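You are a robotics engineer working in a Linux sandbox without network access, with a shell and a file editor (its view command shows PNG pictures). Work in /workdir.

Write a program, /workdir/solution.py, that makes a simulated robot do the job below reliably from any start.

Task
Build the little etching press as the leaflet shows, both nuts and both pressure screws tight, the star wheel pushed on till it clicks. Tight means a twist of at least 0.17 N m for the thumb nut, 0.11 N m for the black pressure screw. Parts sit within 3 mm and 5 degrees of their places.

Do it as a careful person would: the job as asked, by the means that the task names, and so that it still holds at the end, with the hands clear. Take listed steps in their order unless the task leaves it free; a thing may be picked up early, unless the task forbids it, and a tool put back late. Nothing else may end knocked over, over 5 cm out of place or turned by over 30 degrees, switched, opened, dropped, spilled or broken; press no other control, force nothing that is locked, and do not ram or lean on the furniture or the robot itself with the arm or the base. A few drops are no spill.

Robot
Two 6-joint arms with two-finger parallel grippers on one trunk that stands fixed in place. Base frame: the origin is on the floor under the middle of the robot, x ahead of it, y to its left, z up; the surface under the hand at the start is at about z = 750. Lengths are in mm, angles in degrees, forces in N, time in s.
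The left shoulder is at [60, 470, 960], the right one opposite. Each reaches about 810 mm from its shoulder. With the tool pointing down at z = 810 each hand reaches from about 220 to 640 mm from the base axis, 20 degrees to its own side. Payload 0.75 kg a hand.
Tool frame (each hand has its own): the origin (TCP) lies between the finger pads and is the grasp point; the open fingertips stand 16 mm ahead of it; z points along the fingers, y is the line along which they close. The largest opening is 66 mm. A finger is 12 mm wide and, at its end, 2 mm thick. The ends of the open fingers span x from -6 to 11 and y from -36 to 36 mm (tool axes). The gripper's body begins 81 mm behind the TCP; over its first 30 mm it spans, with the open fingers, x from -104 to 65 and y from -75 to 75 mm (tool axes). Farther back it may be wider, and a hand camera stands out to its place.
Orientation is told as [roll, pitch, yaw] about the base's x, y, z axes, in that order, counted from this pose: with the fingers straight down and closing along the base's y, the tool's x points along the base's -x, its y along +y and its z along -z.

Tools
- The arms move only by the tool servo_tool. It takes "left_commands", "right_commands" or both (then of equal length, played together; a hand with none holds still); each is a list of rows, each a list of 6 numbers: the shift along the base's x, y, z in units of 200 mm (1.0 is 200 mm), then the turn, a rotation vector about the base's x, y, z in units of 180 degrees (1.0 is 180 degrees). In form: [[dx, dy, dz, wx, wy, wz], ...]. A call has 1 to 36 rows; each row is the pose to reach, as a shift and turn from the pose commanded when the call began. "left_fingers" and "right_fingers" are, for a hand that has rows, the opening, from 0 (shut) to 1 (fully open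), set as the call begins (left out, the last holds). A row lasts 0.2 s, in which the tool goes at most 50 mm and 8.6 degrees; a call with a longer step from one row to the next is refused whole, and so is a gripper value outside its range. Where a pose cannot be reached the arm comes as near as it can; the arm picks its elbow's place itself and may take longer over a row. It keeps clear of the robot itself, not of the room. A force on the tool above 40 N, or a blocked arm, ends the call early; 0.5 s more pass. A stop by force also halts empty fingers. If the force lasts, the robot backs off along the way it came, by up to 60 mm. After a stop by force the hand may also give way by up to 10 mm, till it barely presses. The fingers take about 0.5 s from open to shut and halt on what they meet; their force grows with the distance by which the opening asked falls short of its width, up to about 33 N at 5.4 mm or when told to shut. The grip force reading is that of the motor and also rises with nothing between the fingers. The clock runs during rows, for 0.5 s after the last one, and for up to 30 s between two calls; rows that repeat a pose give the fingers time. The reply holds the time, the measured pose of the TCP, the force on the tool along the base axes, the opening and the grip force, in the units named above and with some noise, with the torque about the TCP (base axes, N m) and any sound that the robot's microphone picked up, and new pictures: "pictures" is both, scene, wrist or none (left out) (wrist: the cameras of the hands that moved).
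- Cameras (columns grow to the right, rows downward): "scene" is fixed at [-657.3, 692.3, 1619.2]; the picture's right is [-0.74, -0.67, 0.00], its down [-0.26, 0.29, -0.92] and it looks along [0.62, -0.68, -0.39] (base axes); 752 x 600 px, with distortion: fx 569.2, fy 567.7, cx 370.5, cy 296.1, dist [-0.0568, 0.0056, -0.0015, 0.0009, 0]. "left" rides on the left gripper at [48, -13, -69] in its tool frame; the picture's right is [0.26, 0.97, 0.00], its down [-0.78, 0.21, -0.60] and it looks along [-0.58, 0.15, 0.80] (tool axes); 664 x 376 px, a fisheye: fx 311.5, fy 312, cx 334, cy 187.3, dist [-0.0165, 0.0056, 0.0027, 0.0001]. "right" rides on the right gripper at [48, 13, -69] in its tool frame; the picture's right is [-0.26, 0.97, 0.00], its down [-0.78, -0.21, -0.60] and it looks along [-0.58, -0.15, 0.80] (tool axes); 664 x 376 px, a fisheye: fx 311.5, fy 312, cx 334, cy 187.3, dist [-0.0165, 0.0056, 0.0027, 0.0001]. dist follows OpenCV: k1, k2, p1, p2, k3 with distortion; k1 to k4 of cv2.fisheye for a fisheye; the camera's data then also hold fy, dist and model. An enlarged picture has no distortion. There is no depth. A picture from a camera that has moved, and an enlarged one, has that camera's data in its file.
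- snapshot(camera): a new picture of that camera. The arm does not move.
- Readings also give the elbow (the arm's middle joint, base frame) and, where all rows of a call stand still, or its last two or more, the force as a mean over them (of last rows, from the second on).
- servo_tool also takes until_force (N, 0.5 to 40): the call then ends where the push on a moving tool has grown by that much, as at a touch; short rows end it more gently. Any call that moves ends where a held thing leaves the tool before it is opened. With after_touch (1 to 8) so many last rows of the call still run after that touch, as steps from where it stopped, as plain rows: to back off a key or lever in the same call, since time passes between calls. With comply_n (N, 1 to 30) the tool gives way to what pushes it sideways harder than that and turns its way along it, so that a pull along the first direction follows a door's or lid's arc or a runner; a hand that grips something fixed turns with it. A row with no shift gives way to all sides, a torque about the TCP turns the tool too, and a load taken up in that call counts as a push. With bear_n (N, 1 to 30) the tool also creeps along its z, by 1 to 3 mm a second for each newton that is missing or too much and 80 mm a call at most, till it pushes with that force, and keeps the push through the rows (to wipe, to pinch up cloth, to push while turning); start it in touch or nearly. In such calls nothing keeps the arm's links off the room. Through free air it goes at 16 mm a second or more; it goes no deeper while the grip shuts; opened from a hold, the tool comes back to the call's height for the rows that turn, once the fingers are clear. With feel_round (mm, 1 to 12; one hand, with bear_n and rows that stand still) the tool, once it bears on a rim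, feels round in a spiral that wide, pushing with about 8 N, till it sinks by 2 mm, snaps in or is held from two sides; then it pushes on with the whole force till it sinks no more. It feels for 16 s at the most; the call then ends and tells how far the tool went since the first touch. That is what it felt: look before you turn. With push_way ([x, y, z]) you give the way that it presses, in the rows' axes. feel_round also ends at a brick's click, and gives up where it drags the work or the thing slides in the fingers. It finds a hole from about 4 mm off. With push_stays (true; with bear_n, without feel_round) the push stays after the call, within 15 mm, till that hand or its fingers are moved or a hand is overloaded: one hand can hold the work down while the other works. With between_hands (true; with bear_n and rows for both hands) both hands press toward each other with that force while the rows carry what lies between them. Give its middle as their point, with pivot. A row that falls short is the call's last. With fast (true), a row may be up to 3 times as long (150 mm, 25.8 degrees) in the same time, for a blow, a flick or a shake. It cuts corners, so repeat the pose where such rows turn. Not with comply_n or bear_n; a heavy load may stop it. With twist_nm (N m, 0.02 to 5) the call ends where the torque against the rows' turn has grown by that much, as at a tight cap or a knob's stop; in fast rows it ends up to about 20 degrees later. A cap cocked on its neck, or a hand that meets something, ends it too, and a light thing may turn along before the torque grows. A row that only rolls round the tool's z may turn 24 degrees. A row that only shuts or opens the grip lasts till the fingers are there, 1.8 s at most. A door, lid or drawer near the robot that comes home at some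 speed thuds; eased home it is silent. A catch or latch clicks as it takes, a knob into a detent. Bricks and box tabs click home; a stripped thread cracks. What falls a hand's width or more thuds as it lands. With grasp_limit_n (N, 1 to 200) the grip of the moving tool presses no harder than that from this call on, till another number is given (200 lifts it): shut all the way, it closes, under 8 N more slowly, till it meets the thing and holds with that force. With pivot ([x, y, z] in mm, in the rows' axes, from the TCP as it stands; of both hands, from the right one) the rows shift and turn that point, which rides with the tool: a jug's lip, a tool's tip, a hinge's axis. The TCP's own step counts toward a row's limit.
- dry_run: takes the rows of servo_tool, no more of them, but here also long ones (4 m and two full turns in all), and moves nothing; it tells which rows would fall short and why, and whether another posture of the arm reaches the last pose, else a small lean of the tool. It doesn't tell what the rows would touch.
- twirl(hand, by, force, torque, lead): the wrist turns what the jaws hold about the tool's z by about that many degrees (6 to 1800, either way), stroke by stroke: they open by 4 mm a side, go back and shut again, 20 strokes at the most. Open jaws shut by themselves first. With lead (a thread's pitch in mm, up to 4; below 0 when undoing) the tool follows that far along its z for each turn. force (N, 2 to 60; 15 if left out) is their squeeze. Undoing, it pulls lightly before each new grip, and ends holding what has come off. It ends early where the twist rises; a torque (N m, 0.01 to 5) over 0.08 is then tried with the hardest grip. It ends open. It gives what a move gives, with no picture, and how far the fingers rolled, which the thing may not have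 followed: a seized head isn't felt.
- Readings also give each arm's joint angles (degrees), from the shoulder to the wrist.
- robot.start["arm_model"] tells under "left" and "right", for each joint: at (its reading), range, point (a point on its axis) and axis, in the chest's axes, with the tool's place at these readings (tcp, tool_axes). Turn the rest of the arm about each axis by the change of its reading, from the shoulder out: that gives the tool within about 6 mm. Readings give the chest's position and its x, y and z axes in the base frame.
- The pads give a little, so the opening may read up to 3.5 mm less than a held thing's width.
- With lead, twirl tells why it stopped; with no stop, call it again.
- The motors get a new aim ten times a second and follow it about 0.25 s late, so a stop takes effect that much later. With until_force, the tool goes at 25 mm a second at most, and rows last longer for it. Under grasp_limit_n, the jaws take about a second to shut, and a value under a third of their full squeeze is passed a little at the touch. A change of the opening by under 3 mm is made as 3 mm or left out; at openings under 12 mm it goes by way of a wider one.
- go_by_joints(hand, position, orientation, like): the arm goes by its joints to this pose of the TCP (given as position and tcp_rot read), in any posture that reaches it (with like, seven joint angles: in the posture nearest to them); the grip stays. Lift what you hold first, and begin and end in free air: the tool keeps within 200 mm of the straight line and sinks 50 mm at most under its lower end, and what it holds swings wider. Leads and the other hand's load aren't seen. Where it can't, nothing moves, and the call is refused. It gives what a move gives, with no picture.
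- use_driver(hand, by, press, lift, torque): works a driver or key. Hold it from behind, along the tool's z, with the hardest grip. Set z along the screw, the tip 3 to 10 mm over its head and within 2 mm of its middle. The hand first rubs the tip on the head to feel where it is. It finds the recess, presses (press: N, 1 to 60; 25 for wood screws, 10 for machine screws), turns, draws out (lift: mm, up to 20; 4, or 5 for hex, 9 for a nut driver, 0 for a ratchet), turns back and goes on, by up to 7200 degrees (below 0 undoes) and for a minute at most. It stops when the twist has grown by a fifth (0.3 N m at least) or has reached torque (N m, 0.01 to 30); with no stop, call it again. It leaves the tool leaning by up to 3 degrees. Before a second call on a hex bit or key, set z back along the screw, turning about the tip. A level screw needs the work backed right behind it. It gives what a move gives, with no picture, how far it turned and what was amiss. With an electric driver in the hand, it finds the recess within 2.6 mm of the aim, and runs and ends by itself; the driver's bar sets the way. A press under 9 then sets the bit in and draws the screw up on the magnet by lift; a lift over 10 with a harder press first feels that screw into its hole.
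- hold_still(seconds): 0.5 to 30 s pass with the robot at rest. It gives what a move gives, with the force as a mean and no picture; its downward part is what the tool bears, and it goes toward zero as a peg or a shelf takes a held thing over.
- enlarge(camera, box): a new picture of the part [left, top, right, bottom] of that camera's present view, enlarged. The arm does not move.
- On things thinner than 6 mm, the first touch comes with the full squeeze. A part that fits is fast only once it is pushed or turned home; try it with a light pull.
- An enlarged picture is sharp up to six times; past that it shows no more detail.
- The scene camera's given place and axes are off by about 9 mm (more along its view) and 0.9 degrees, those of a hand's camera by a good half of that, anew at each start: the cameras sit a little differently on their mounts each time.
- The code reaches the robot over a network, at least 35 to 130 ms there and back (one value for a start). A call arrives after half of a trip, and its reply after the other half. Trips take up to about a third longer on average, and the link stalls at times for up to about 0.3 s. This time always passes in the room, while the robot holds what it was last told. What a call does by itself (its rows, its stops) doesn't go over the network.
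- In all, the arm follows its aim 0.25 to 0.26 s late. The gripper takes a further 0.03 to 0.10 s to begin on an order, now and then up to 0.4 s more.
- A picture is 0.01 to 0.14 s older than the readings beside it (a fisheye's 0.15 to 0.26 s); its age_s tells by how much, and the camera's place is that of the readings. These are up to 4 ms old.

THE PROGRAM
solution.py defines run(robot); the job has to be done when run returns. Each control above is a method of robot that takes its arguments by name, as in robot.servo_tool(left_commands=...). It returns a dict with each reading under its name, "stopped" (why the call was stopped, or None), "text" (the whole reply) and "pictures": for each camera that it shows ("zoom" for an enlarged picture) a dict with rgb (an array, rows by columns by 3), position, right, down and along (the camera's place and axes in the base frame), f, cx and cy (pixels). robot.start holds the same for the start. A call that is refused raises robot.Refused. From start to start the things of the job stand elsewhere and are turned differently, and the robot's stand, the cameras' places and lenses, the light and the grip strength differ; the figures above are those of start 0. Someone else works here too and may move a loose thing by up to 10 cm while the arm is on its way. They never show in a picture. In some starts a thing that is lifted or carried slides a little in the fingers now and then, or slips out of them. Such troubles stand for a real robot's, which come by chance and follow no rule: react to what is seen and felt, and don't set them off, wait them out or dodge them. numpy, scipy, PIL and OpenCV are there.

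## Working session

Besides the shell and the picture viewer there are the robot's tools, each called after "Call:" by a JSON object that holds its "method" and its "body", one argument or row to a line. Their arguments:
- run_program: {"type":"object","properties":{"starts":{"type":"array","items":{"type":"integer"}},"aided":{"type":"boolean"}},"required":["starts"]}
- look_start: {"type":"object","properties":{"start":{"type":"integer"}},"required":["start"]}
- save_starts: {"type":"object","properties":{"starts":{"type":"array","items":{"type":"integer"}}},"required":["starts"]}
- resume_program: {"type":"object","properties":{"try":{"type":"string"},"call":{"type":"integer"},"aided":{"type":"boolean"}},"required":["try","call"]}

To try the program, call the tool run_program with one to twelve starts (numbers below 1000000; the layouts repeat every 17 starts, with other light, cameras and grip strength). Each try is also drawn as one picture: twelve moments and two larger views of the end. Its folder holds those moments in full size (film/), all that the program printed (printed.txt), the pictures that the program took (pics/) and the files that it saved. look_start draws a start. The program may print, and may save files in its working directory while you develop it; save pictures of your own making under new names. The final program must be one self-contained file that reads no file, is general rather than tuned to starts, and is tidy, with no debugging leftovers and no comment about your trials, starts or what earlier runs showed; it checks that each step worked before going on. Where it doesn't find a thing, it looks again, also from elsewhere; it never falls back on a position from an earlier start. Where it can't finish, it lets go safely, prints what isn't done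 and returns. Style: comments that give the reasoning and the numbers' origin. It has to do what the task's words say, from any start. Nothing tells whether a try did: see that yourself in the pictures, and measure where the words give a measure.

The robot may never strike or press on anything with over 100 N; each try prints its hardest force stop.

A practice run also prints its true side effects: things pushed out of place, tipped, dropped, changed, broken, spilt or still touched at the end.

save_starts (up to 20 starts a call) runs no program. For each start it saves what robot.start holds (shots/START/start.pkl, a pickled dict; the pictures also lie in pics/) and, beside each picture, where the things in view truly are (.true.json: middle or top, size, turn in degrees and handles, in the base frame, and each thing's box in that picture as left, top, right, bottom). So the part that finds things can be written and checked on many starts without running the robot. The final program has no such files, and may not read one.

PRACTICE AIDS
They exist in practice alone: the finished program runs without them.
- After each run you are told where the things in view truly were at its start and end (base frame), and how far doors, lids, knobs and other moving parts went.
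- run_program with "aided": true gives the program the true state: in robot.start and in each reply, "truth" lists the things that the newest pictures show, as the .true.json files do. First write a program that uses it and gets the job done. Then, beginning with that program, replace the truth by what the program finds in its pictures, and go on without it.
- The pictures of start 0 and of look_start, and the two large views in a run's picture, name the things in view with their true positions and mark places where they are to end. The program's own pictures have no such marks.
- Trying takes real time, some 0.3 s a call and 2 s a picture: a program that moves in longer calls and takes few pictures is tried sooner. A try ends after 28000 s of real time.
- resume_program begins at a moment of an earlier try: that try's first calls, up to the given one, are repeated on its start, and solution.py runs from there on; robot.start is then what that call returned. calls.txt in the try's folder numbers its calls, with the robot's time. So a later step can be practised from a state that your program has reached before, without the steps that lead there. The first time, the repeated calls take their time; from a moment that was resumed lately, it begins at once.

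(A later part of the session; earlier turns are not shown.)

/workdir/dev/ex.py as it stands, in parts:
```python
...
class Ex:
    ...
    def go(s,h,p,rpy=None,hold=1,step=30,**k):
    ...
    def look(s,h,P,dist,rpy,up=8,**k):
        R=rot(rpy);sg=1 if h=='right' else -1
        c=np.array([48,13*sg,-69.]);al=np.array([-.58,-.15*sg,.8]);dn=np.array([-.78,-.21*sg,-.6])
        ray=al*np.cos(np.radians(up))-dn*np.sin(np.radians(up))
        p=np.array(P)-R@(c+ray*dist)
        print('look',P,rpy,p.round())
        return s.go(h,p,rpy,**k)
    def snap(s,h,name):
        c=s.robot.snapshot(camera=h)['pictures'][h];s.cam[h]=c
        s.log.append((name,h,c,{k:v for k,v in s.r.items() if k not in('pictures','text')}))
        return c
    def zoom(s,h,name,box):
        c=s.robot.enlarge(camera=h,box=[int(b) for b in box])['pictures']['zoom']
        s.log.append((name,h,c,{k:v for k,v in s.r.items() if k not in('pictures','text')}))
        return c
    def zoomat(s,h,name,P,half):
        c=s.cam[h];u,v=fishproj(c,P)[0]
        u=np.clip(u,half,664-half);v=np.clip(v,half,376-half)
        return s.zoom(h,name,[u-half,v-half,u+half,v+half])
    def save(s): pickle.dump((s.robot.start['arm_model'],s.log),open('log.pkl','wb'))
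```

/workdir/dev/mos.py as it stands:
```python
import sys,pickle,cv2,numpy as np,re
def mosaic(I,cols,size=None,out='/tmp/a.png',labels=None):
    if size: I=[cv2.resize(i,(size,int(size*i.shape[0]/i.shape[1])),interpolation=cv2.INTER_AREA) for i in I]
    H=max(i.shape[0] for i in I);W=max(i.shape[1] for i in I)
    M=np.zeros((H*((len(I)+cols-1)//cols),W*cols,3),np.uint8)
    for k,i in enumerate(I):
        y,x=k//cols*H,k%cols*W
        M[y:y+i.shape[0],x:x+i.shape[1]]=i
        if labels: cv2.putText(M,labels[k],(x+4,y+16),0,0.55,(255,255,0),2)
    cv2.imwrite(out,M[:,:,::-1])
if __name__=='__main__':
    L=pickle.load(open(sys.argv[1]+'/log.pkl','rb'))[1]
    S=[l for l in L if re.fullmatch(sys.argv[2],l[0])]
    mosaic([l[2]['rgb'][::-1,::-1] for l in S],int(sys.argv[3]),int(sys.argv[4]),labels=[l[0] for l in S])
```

View /tmp/a.png

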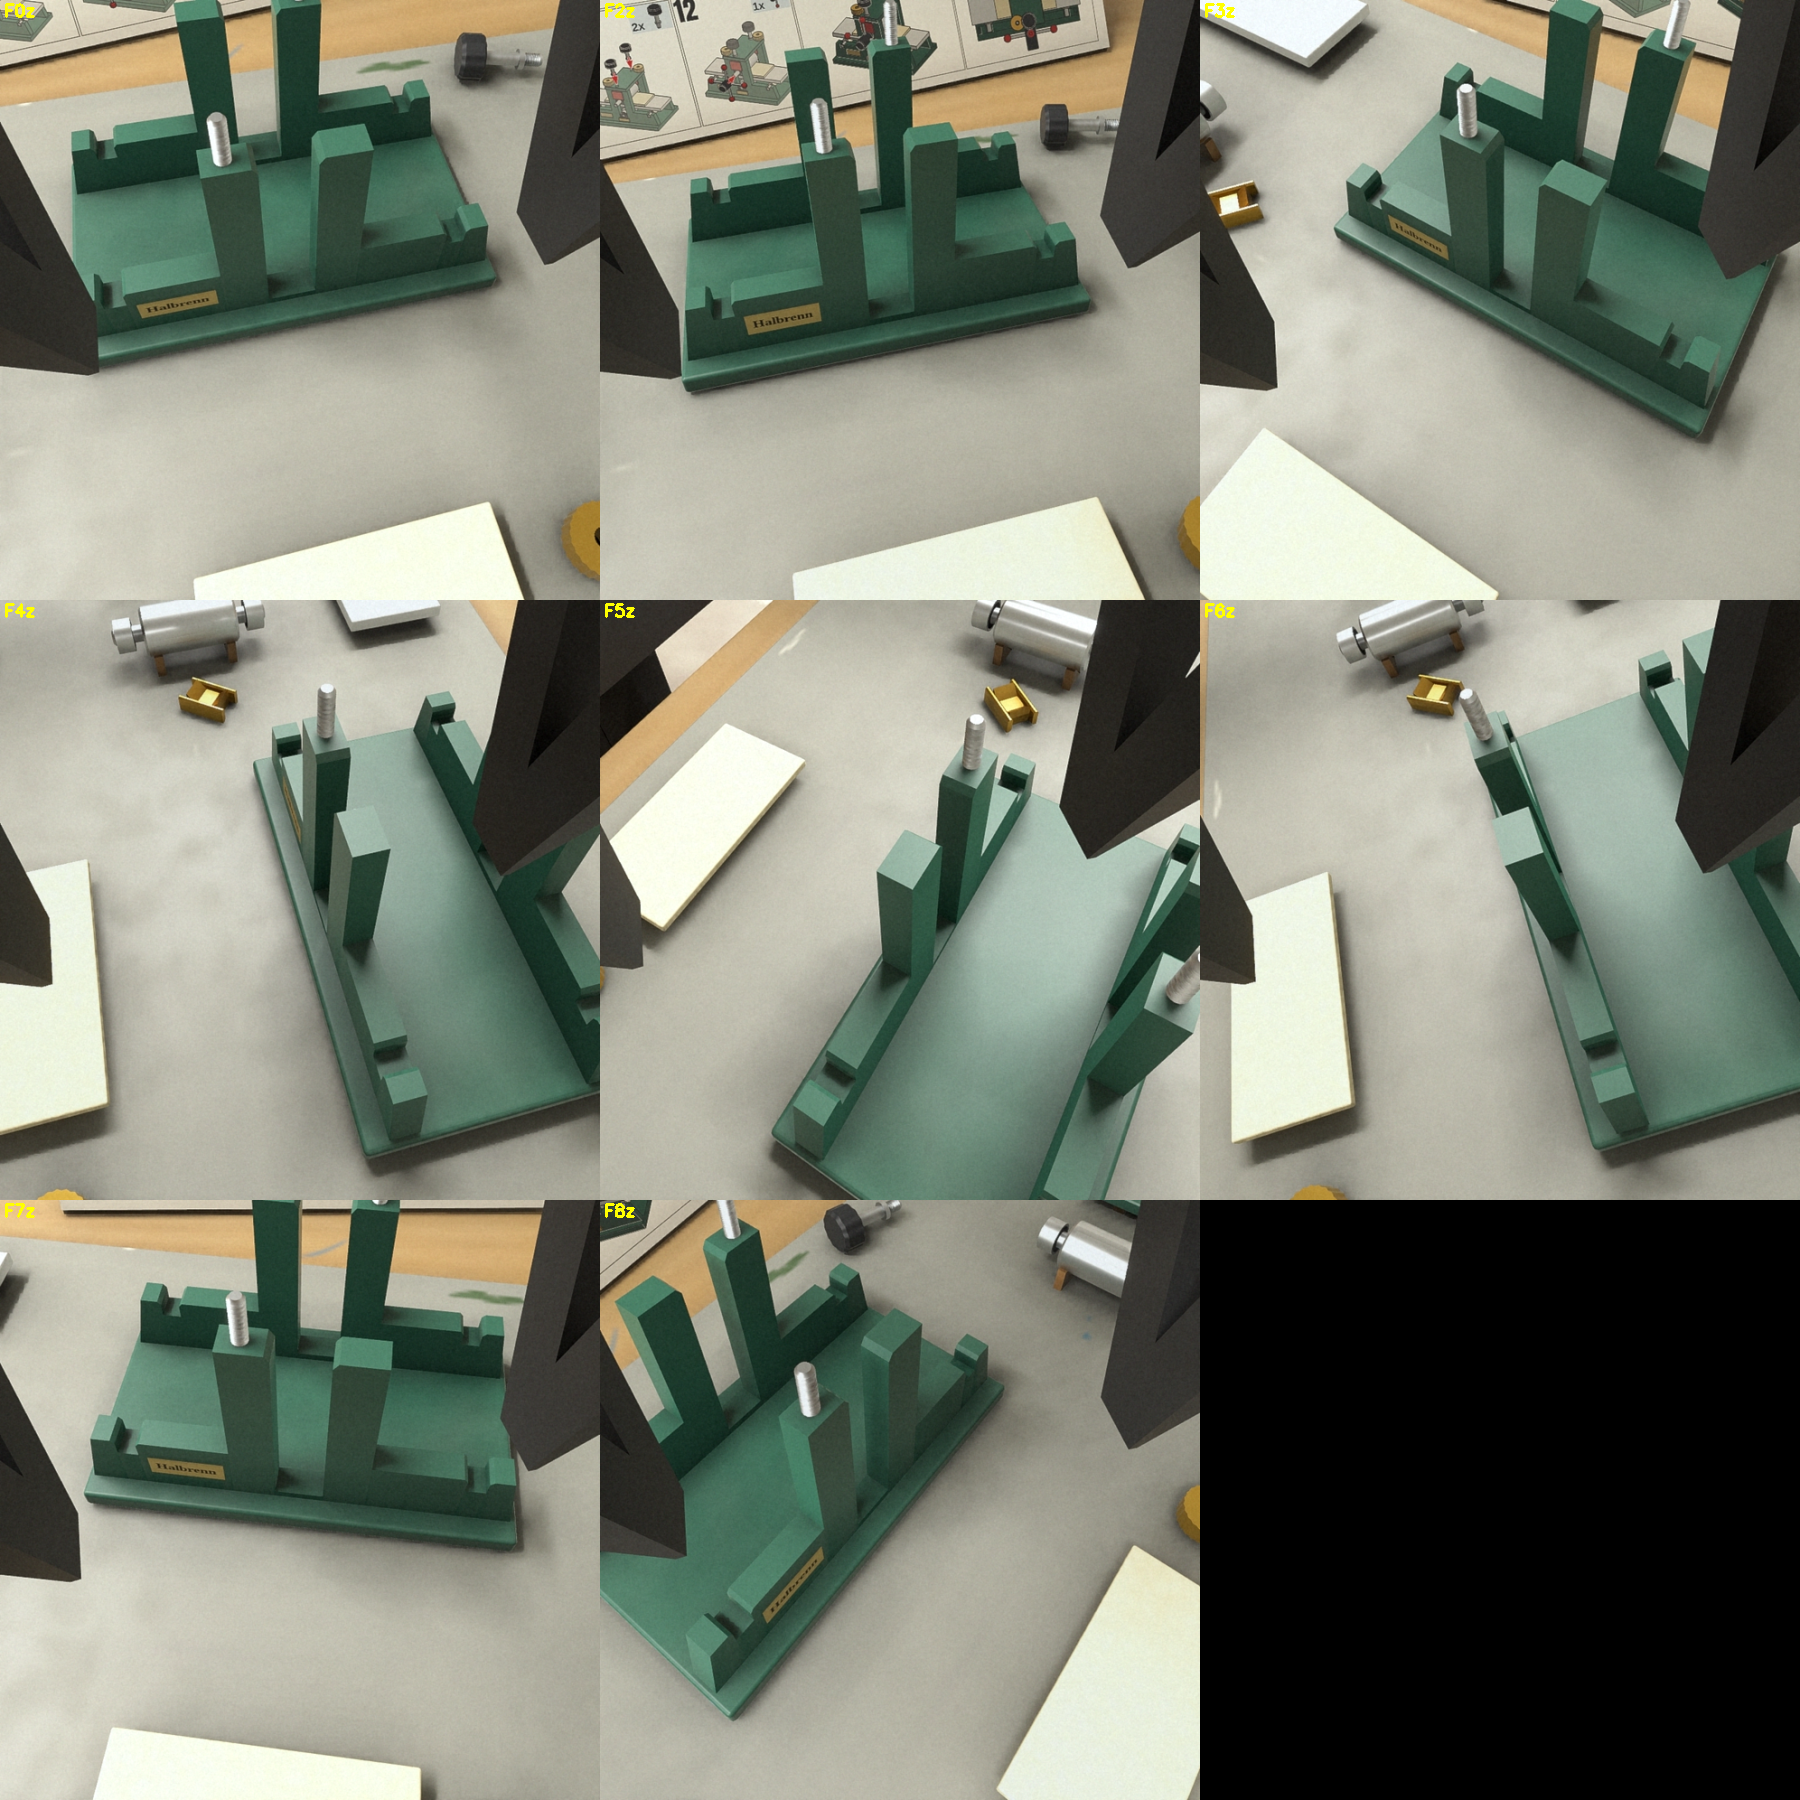

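```bash
cd /workdir; cat > solution.py <<'E'
import sys;sys.path.insert(0,'/workdir/dev')
from ex import *
def run(robot):
    e=Ex(robot)
    def shoot(h,name,tname,P,views,dist=160):
        for i,rpy in enumerate(views):
            if e.look(h,P,dist,rpy,up=6) is None: continue
            r=robot.snapshot(camera=h)
            c=r['pictures'][h];e.cam[h]=c
            e.log.append((name+'%d'%i,h,c,{k:v for k,v in e.r.items() if k not in('pictures','text')}))
            T=[t for t in r['truth'] if t['name']==tname and np.linalg.norm(np.array(t['centre'])-P)<10]
            if not T: print('no',name,i);continue
            if i==0: print(T[0])
            b=T[0].get('box')
            if b is None:
                e.zoomat(h,name+'%dz'%i,P,max(T[0]['size'])*311/dist*0.55+35);continue
            if isinstance(b,dict): b=b[h]
            half=min(188,max(50,max(b[2]-b[0],b[3]-b[1])/2+8));u=np.clip((b[0]+b[2])/2,half,664-half);v=np.clip((b[1]+b[3])/2,half,376-half)
            e.zoom(h,name+'%dz'%i,[u-half,v-half,u+half,v+half])
    V=[[0,0,0],[0,-25,20],[0,0,60],[25,0,100]]
    VL=[[0,0,0],[0,-25,-20],[0,0,-60],[-25,0,-100]]
    h='left'
    e.go('right',[350,-350,1020],[0,0,0])
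    shoot(h,'short','short bearing block',[303,241,766],VL,140)
    shoot(h,'guide','guide roller',[380,255,775],VL)
    shoot(h,'lower','lower roller',[385,100,782],VL)
    shoot(h,'bed','little press bed',[510,180,773],VL,220)
    e.go('left',[300,300,1050],[0,0,0])
    h='right'
    shoot(h,'tall','tall bearing block',[262,-461,773],V,140)
    shoot(h,'screw','black pressure screw',[414,-487,775],V,140)
    shoot(h,'cross','crosshead',[400,-395,773],V)
    shoot(h,'long','long-shafted roller',[385,-300,782],V,180)
    shoot(h,'star','little star wheel',[583,-411,771],V,180)
    e.go(h,[300,-300,950],[0,0,0])
    shoot(h,'nut','thumb nut',[242,-226,767],V,140)
    e.save()
E
```

```text
(no output)
```

Call:
{"method": "run_program", "body": {
  "starts": [3],
  "aided": true
}}

```text
start 3: the program crashed; ended at 35 s after 54 calls; force stops 0; side effects: none; picture: runs/007_start3/film.png
truly, at the start (base frame, mm): short bearing block middle [386.0, 51.0, 766.0], turned -38.0 degrees; tall bearing block middle [402.0, -533.0, 763.0], turned -4.0 degrees; guide roller middle [380.0, 190.0, 775.0], turned -90.0 degrees; short bearing block middle [303.0, 241.0, 766.0], turned 135.0 degrees; tall bearing block middle [262.0, -461.0, 773.0], turned -70.0 degrees; guide roller middle [380.0, 255.0, 775.0], turned -90.0 degrees; lower roller middle [385.0, 100.0, 782.0], turned -90.0 degrees; long-shafted roller middle [385.0, -300.0, 782.0], turned -90.0 degrees; little press bed middle [510.0, 180.0, 773.0], turned -90.0 degrees; felt pad middle [285.0, -100.0, 772.0], turned -90.0 degrees; crosshead middle [400.0, -395.0, 773.0], turned -90.0 degrees; thumb nut middle [242.0, -226.0, 767.0], turned 60.0 degrees; thumb nut middle [291.0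, -191.0, 767.0], turned -103.0 degrees; black pressure screw middle [414.0, -487.0, 775.0], turned 117.0 degrees; black pressure screw middle [536.0, -251.0, 775.0], turned -16.0 degrees; little star wheel middle [583.0, -411.0, 771.0], turned 7.0 degrees
truly, at the end (base frame, mm): short bearing block middle [386.0, 51.0, 766.0], turned -38.0 degrees; tall bearing block middle [402.0, -533.0, 763.0], turned -4.0 degrees; guide roller middle [380.0, 190.0, 775.0], turned -90.0 degrees; short bearing block middle [303.0, 241.0, 766.0], turned 135.0 degrees; tall bearing block middle [262.0, -461.0, 773.0], turned -70.0 degrees; guide roller middle [380.0, 255.0, 775.0], turned -90.0 degrees; lower roller middle [385.0, 100.0, 782.0], turned -90.0 degrees; long-shafted roller middle [385.0, -300.0, 782.0], turned -90.0 degrees; little press bed middle [510.0, 180.0, 773.0], turned -90.0 degrees; felt pad middle [285.0, -100.0, 772.0], turned -90.0 degrees; crosshead middle [400.0, -395.0, 773.0], turned -90.0 degrees; thumb nut middle [242.0, -226.0, 767.0], turned 60.0 degrees; thumb nut middle [291.0, -191.0, 767.0], turned -103.0 degrees; black pressure screw middle [414.0, -487.0, 775.0], turned 117.0 degrees; black pressure screw middle [536.0, -251.0, 775.0], turned -16.0 degrees; little star wheel middle [583.0, -411.0, 771.0], turned 7.0 degrees
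look [303, 241, 766] [0, 0, 0] [282. 236. 817.]
{'name': 'short bearing block', 'centre': [303.0, 241.0, 766.0], 'size': [28.0, 19.0, 12.0], 'yaw': 135.0, 'tilt': 0, 'foot_top_z': [760.0, 772.0]}
look [303, 241, 766] [0, -25, -20] [263. 250. 803.]
look [303, 241, 766] [0, 0, -60] [288. 257. 817.]
look [303, 241, 766] [-25, 0, -100] [324. 259. 814.]
look [380, 255, 775] [0, 0, 0] [349. 248. 843.]
{'name': 'guide roller', 'centre': [380.0, 255.0, 775.0], 'size': [16.0, 16.0, 90.0], 'yaw': -90.0, 'tilt': 90, 'foot_top_z': [767.0, 783.0]}
look [380, 255, 775] [0, -25, -20] [324. 268. 824.]
look [380, 255, 775] [0, 0, -60] [358. 278. 843.]
look [380, 255, 775] [-25, 0, -100] [407. 282. 840.]
look [385, 100, 782] [0, 0, 0] [354.  93. 850.]
{'name': 'lower roller', 'centre': [385.0, 100.0, 782.0], 'size': [30.0, 30.0, 92.0], 'yaw': -90.0, 'tilt': 90, 'foot_top_z': [767.0, 797.0]}
look [385, 100, 782] [0, -25, -20] [329. 113. 831.]
look [385, 100, 782] [0, 0, -60] [363. 123. 850.]
look [385, 100, 782] [-25, 0, -100] [412. 127. 847.]
look [510, 180, 773] [0, 0, 0] [449. 165. 893.]
{'name': 'little press bed', 'centre': [510.0, 180.0, 773.0], 'size': [200.0, 58.0, 8.0], 'yaw': -90.0, 'tilt': 0, 'foot_top_z': [769.0, 777.0]}
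Traceback (most recent call last):
  File "solution.py", line 27, in run
    shoot(h,'bed','little press bed',[510,180,773],VL,220)
    ~~~~~^^^^^^^^^^^^^^^^^^^^^^^^^^^^^^^^^^^^^^^^^^^^^^^^^
  File "solution.py", line 16, in shoot
    e.zoomat(h,name+'%dz'%i,P,max(T[0]['size'])*311/dist*0.55+35);continue
    ~~~~~~~~^^^^^^^^^^^^^^^^^^^^^^^^^^^^^^^^^^^^^^^^^^^^^^^^^^^^^
  File "/workdir/dev/ex.py", line 46, in zoomat
    return s.zoom(h,name,[u-half,v-half,u+half,v+half])
           ~~~~~~^^^^^^^^^^^^^^^^^^^^^^^^^^^^^^^^^^^^^^
  File "/workdir/dev/ex.py", line 40, in zoom
    c=s.robot.enlarge(camera=h,box=[int(b) for b in box])['pictures']['zoom']
      ~~~~~~~~~~~~~~~^^^^^^^^^^^^^^^^^^^^^^^^^^^^^^^^^^^^
Refused: -5 is not a number from 0 to 376
```

```bash
cd /workdir; grep -v ^look runs/007_start3/printed.txt | cut -c1-260;  python3 dev/mos.py runs/007_start3 '(short|tall|nut|screw).z' 4 400
```

```text
{'name': 'short bearing block', 'centre': [303.0, 241.0, 766.0], 'size': [28.0, 19.0, 12.0], 'yaw': 135.0, 'tilt': 0, 'foot_top_z': [760.0, 772.0]}
{'name': 'guide roller', 'centre': [380.0, 255.0, 775.0], 'size': [16.0, 16.0, 90.0], 'yaw': -90.0, 'tilt': 90, 'foot_top_z': [767.0, 783.0]}
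{'name': 'lower roller', 'centre': [385.0, 100.0, 782.0], 'size': [30.0, 30.0, 92.0], 'yaw': -90.0, 'tilt': 90, 'foot_top_z': [767.0, 797.0]}
{'name': 'little press bed', 'centre': [510.0, 180.0, 773.0], 'size': [200.0, 58.0, 8.0], 'yaw': -90.0, 'tilt': 0, 'foot_top_z': [769.0, 777.0]}
Traceback (most recent call last):
  File "solution.py", line 27, in run
    shoot(h,'bed','little press bed',[510,180,773],VL,220)
    ~~~~~^^^^^^^^^^^^^^^^^^^^^^^^^^^^^^^^^^^^^^^^^^^^^^^^^
  File "solution.py", line 16, in shoot
    e.zoomat(h,name+'%dz'%i,P,max(T[0]['size'])*311/dist*0.55+35);continue
    ~~~~~~~~^^^^^^^^^^^^^^^^^^^^^^^^^^^^^^^^^^^^^^^^^^^^^^^^^^^^^
  File "/workdir/dev/ex.py", line 46, in zoomat
    return s.zoom(h,name,[u-half,v-half,u+half,v+half])
           ~~~~~~^^^^^^^^^^^^^^^^^^^^^^^^^^^^^^^^^^^^^^
  File "/workdir/dev/ex.py", line 40, in zoom
    c=s.robot.enlarge(camera=h,box=[int(b) for b in box])['pictures']['zoom']
      ~~~~~~~~~~~~~~~^^^^^^^^^^^^^^^^^^^^^^^^^^^^^^^^^^^^
Refused: -5 is not a number from 0 to 376Traceback (most recent call last):
  File "/workdir/dev/mos.py", line 12, in <module>
    L=pickle.load(open(sys.argv[1]+'/log.pkl','rb'))[1]
                  ~~~~^^^^^^^^^^^^^^^^^^^^^^^^^^^^^
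FileNotFoundError: [Errno 2] No such file or directory: 'runs/007_start3/log.pkl'
```

View /tmp/a.png

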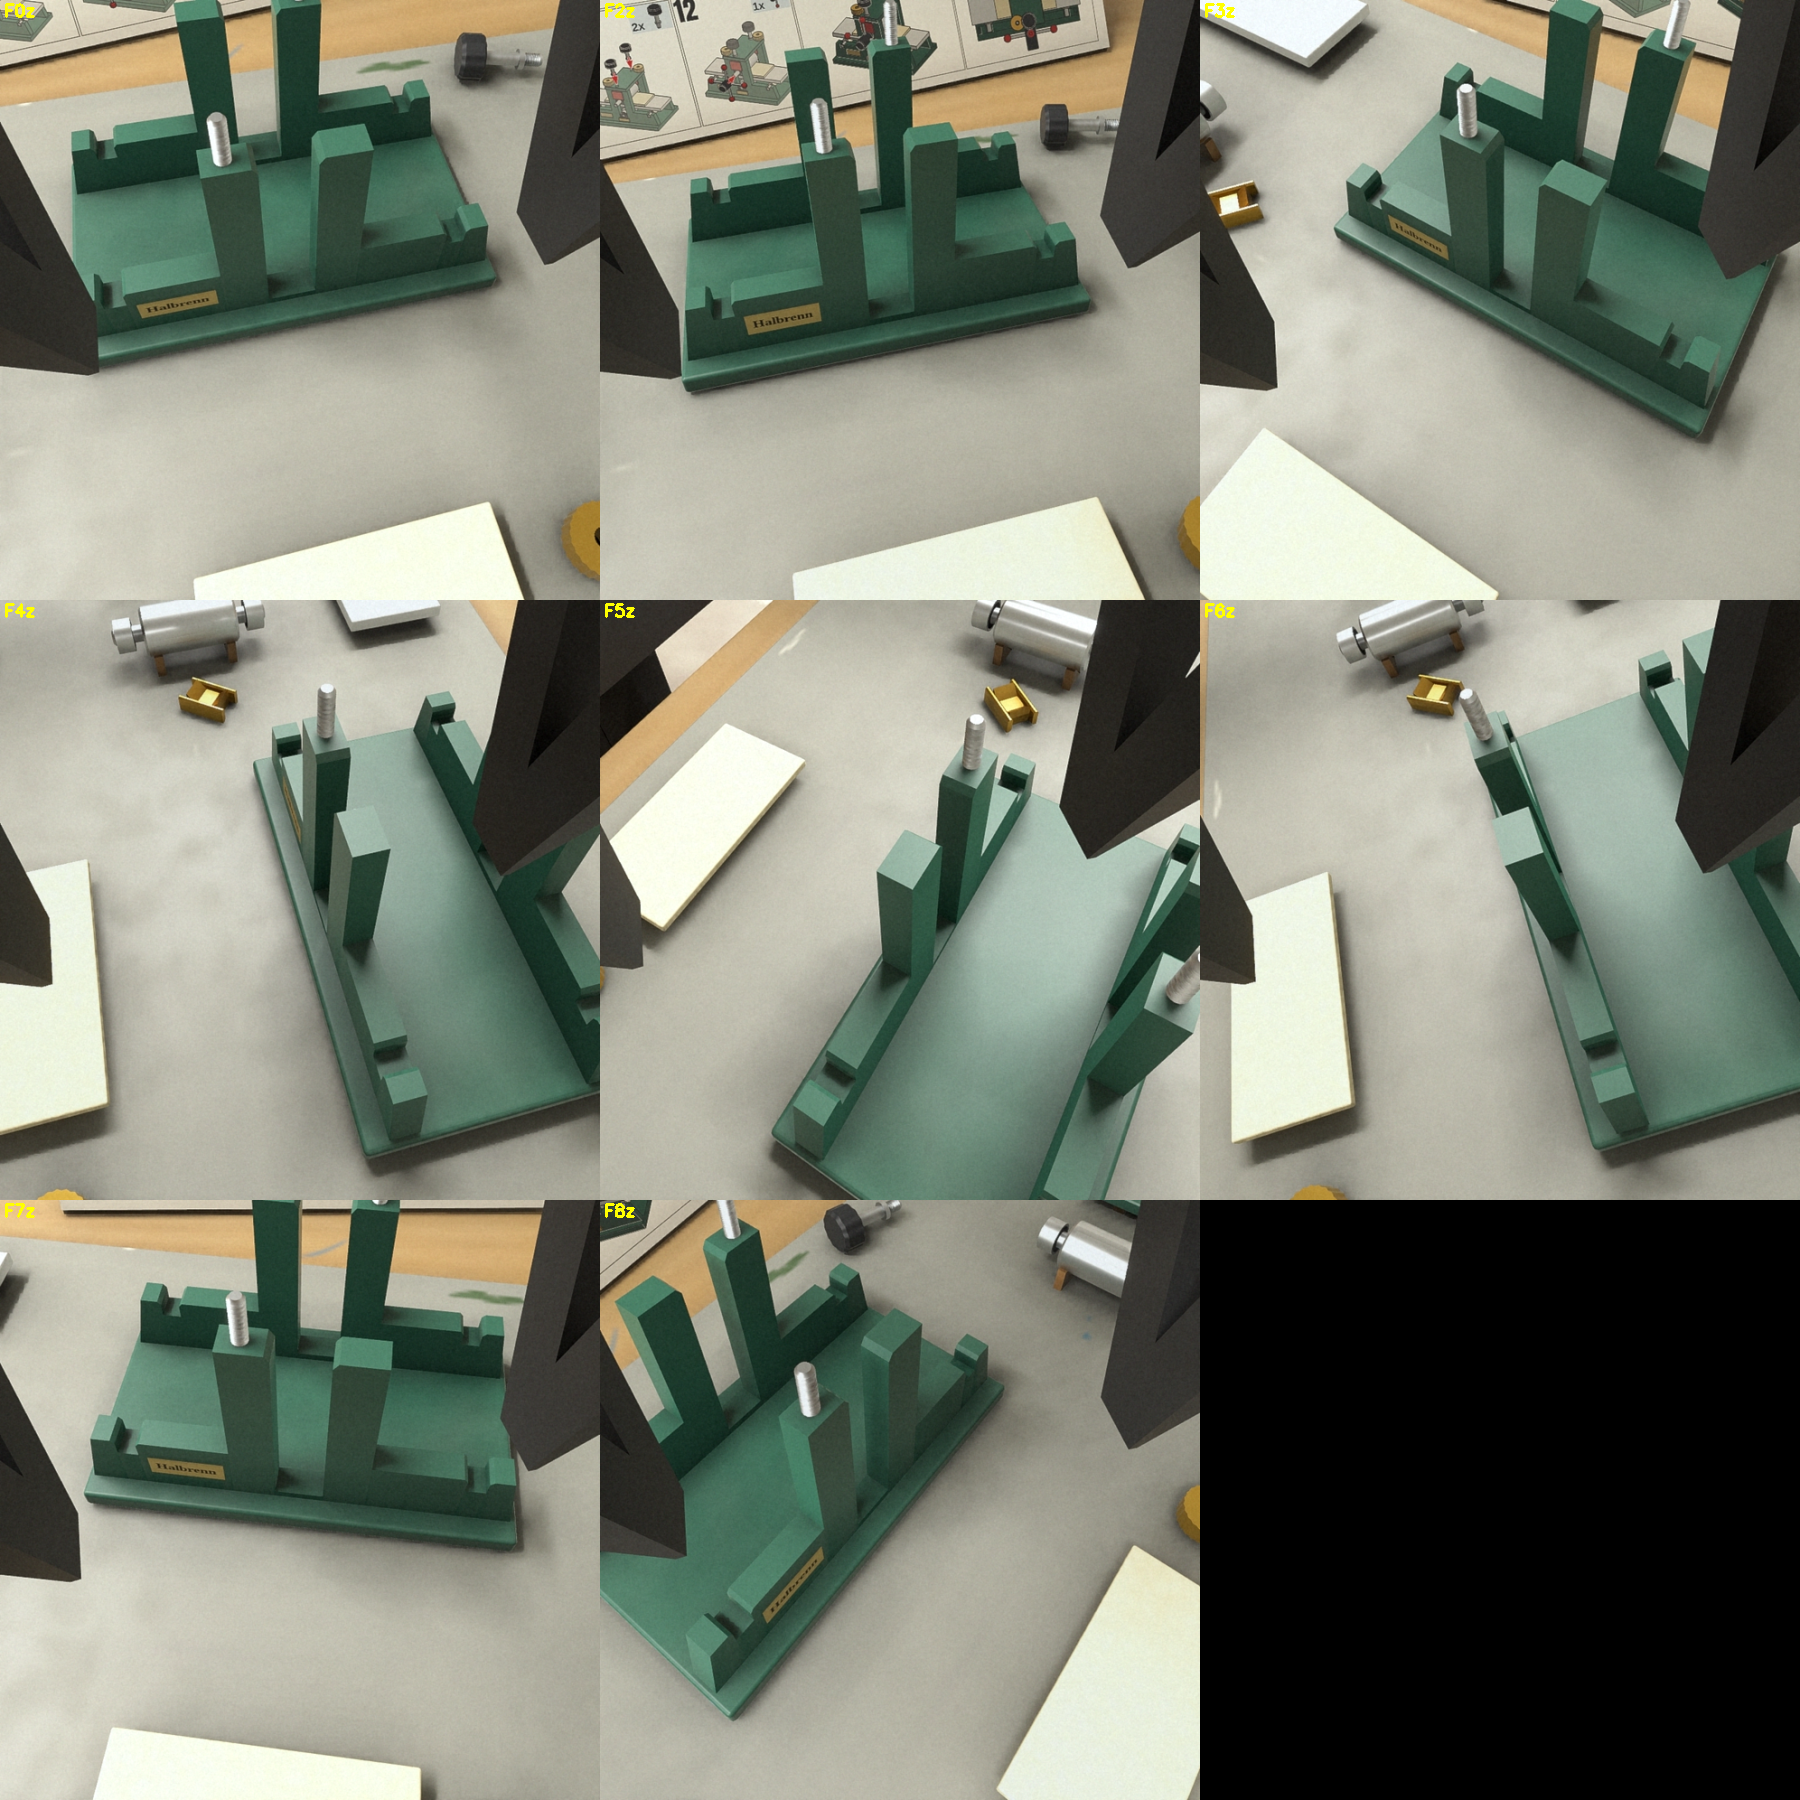

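```bash
cd /workdir; rm /tmp/a.png; sed -i 's/c=s.cam\[h\];u,v=fishproj(c,P)\[0\]/c=s.cam[h];u,v=fishproj(c,P)[0];half=min(half,187)/' dev/ex.py; sed -i "s/\*0.55+35/*0.5+28/; s/            if i==0: print(T\[0\])//" solution.py; sed -i "s/        print('look',P,rpy,p.round())//" dev/ex.py
python3 - <<'E'
s=open('/workdir/solution.py').read()
s=s.replace("    e.save()","""    e.go(h,[300,-250,1000],[0,0,0])
    F=np.array([415,-100,760.])
    for i,(rpy,d) in enumerate([([0,-20,10],230),([0,0,50],250),([10,0,100],250),([0,-10,-25],230)]):
        if e.look(h,F+[0,0,70],d,rpy) is None: continue
        e.snap(h,'G%d'%i); e.zoomat(h,'G%dz'%i,F+[0,0,50],150)
        for j,o in enumerate([[-40,0,110],[40,0,110],[-40,0,20],[-40,70,30],[-40,-70,30]]): e.zoomat(h,'G%dz%d'%(i,j),F+o,65)
    e.save()""")
open('/workdir/solution.py','w').write(s)
E
```

```text
(no output)
```

Call:
{"method": "run_program", "body": {
  "starts": [3],
  "aided": true
}}

```text
start 3: the program ran to its end; ended at 113 s after 192 calls; force stops 0; side effects: none; picture: runs/008_start3/film.png
truly, at the start (base frame, mm): short bearing block middle [386.0, 51.0, 766.0], turned -38.0 degrees; tall bearing block middle [402.0, -533.0, 763.0], turned -4.0 degrees; guide roller middle [380.0, 190.0, 775.0], turned -90.0 degrees; short bearing block middle [303.0, 241.0, 766.0], turned 135.0 degrees; tall bearing block middle [262.0, -461.0, 773.0], turned -70.0 degrees; guide roller middle [380.0, 255.0, 775.0], turned -90.0 degrees; lower roller middle [385.0, 100.0, 782.0], turned -90.0 degrees; long-shafted roller middle [385.0, -300.0, 782.0], turned -90.0 degrees; little press bed middle [510.0, 180.0, 773.0], turned -90.0 degrees; felt pad middle [285.0, -100.0, 772.0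], turned -90.0 degrees; crosshead middle [400.0, -395.0, 773.0], turned -90.0 degrees; thumb nut middle [242.0, -226.0, 767.0], turned 60.0 degrees; thumb nut middle [291.0, -191.0, 767.0], turned -103.0 degrees; black pressure screw middle [414.0, -487.0, 775.0], turned 117.0 degrees; black pressure screw middle [536.0, -251.0, 775.0], turned -16.0 degrees; little star wheel middle [583.0, -411.0, 771.0], turned 7.0 degrees
truly, at the end (base frame, mm): short bearing block middle [386.0, 51.0, 766.0], turned -38.0 degrees; tall bearing block middle [402.0, -533.0, 763.0], turned -4.0 degrees; guide roller middle [380.0, 190.0, 775.0], turned -90.0 degrees; short bearing block middle [303.0, 241.0, 766.0], turned 135.0 degrees; tall bearing block middle [262.0, -461.0, 773.0], turned -70.0 degrees; guide roller middle [380.0, 255.0, 775.0], turned -90.0 degrees; lower roller middle [385.0, 100.0, 782.0], turned -90.0 degrees; long-shafted roller middle [385.0, -300.0, 782.0], turned -90.0 degrees; little press bed middle [510.0, 180.0, 773.0], turned -90.0 degrees; felt pad middle [285.0, -100.0, 772.0], turned -90.0 degrees; crosshead middle [400.0, -395.0, 773.0], turned -90.0 degrees; thumb nut middle [242.0, -226.0, 767.0], turned 60.0 degrees; thumb nut middle [291.0, -191.0, 767.0], turned -103.0 degrees; black pressure screw middle [414.0, -487.0, 775.0], turned 117.0 degrees; black pressure screw middle [536.0, -251.0, 775.0], turned -16.0 degrees; little star wheel middle [583.0, -411.0, 771.0], turned 7.0 degrees
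SKIP [557.08158448 233.60262249 887.94118549] [-25, 0, -100] left hand would fall short: row 6, 7, 8 (row 6: the arm is stretched; short by 12.0 mm and 6.0 degrees; no clear posture reaches the last pose from here; it does with the tool turned by [-5.0, -30.0, 0.0] degrees about the base axes)
SKIP [ 221.85950946 -470.48930868  810.35395169] [0, -25, 20] right hand would fall short: row 3, 4, 5, 6 (row 3: the arm would meet the robot's body; short by 6.0 mm and 7.0 degrees; no clear posture reaches the last pose from here; it does with the tool turned by [-10.0, 28.0, 0.0] degrees about the base axes)
SKIP [ 616.89406903 -446.81069118  852.67382909] [25, 0, 100] right hand would fall short: row 6, 7, 8 (row 6: joint 2 at its end (1 is at the shoulder); short by 12.0 mm and 8.0 degrees; no clear posture reaches the last pose from here; it does with the tool turned by [5.0, -30.0, 0.0] degrees about the base axes)
SKIP [ 201.85950946 -235.48930868  804.35395169] [0, -25, 20] right hand would fall short: row 4, 5, 6 (row 4: the arm would meet the robot's body; short by 5.0 mm and 6.0 degrees; no clear posture reaches the last pose from here)
```

```bash
cd /workdir; cat runs/008_start3/printed.txt | cut -c1-200;  python3 dev/mos.py runs/008_start3 '(short|tall|nut|screw).z' 4 400
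```

```text
SKIP [557.08158448 233.60262249 887.94118549] [-25, 0, -100] left hand would fall short: row 6, 7, 8 (row 6: the arm is stretched; short by 12.0 mm and 6.0 degrees; no clear posture reaches the last p
SKIP [ 221.85950946 -470.48930868  810.35395169] [0, -25, 20] right hand would fall short: row 3, 4, 5, 6 (row 3: the arm would meet the robot's body; short by 6.0 mm and 7.0 degrees; no clear posture
SKIP [ 616.89406903 -446.81069118  852.67382909] [25, 0, 100] right hand would fall short: row 6, 7, 8 (row 6: joint 2 at its end (1 is at the shoulder); short by 12.0 mm and 8.0 degrees; no clear pos
SKIP [ 201.85950946 -235.48930868  804.35395169] [0, -25, 20] right hand would fall short: row 4, 5, 6 (row 4: the arm would meet the robot's body; short by 5.0 mm and 6.0 degrees; no clear posture re
```

View /tmp/a.png

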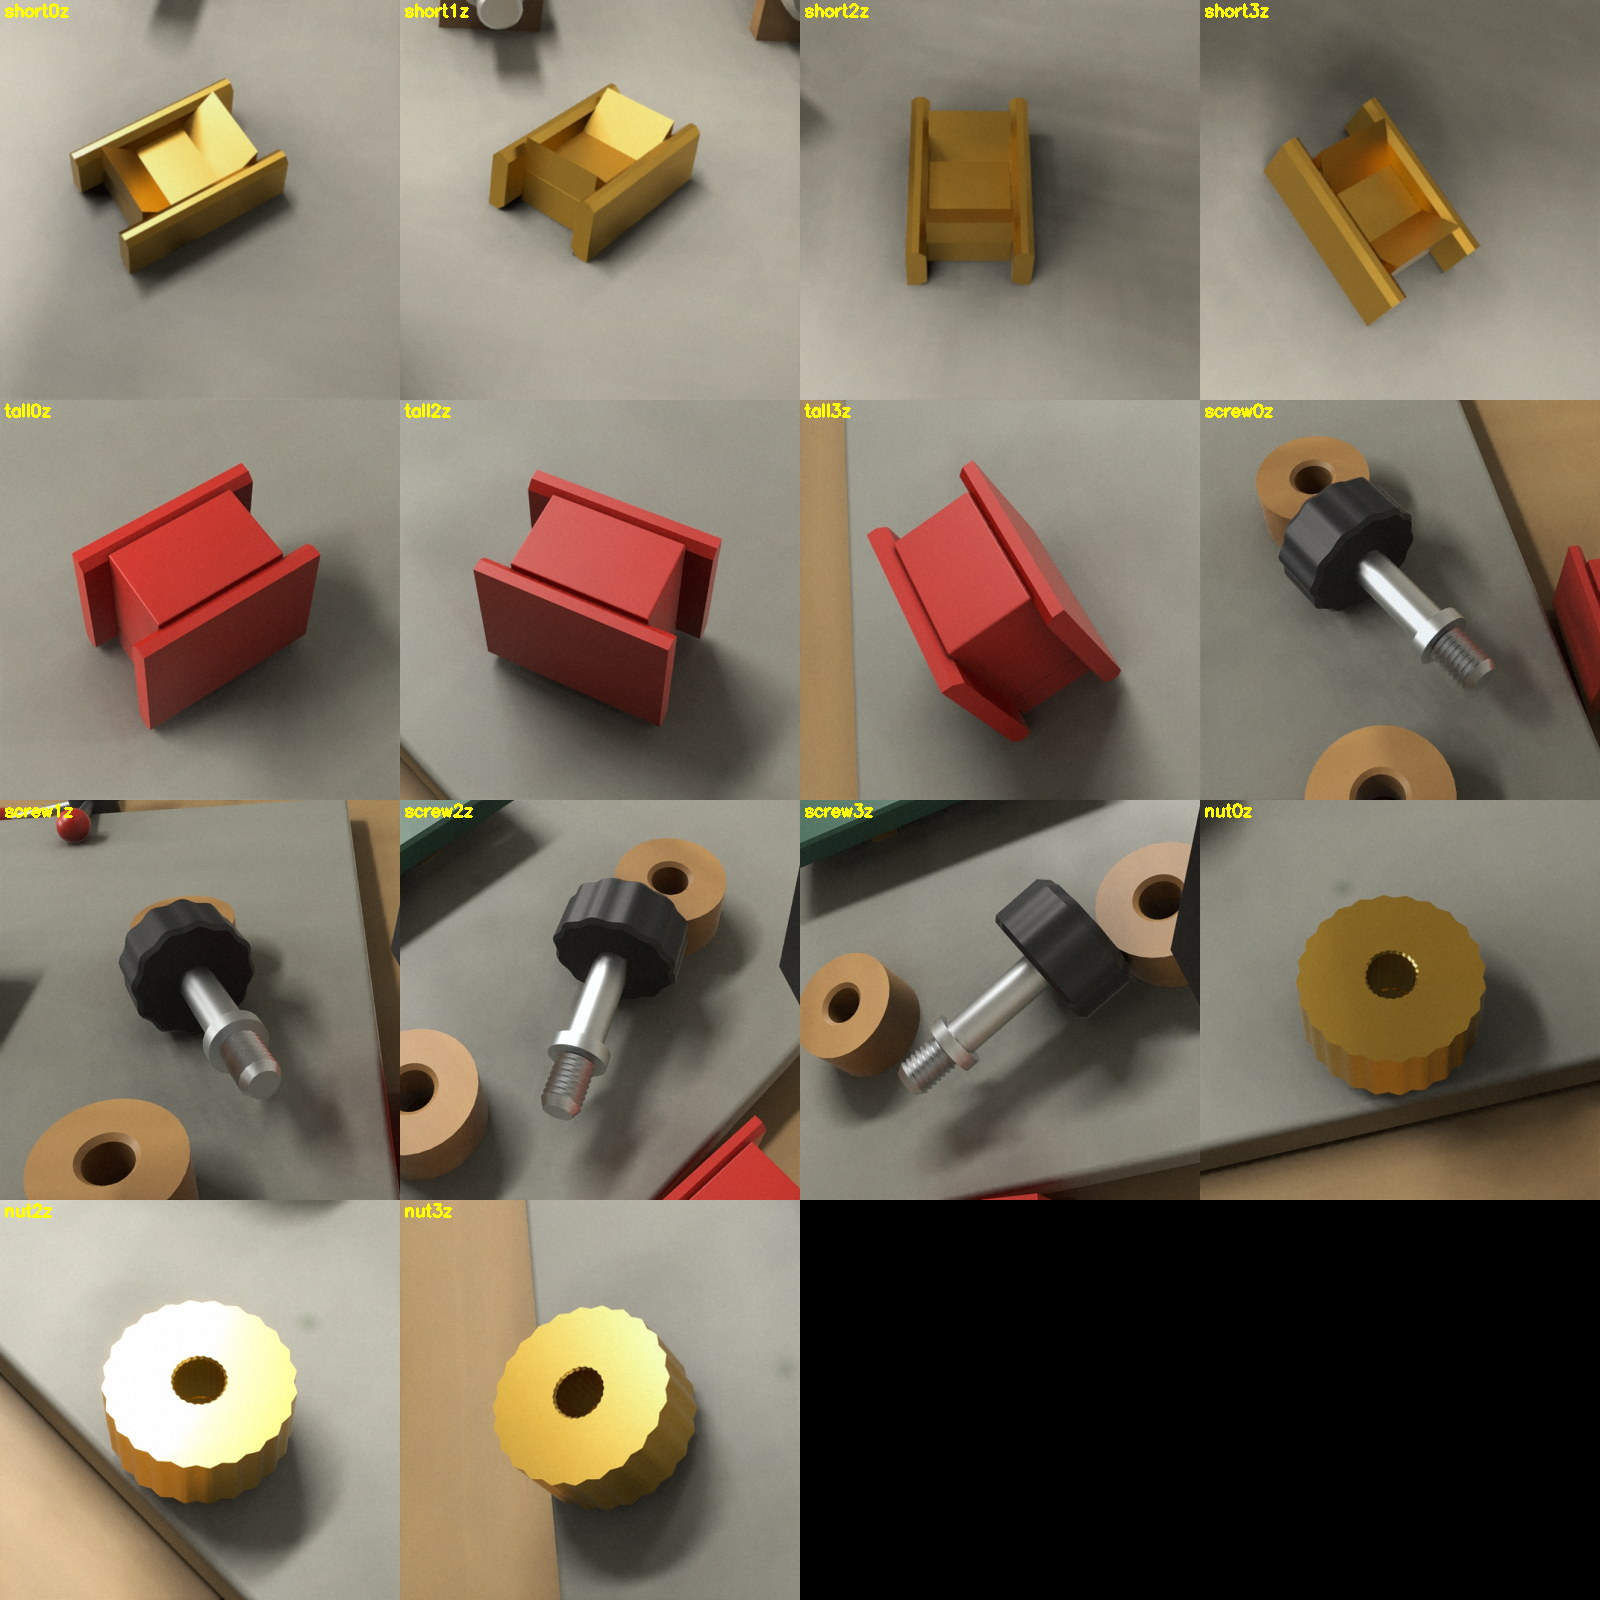

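```bash
cd /workdir; python3 dev/mos.py runs/008_start3 '(guide[013]|lower[013]|long[013]|cross[013]|star[012]|bed1)z' 4 450
```

```text
(no output)
```

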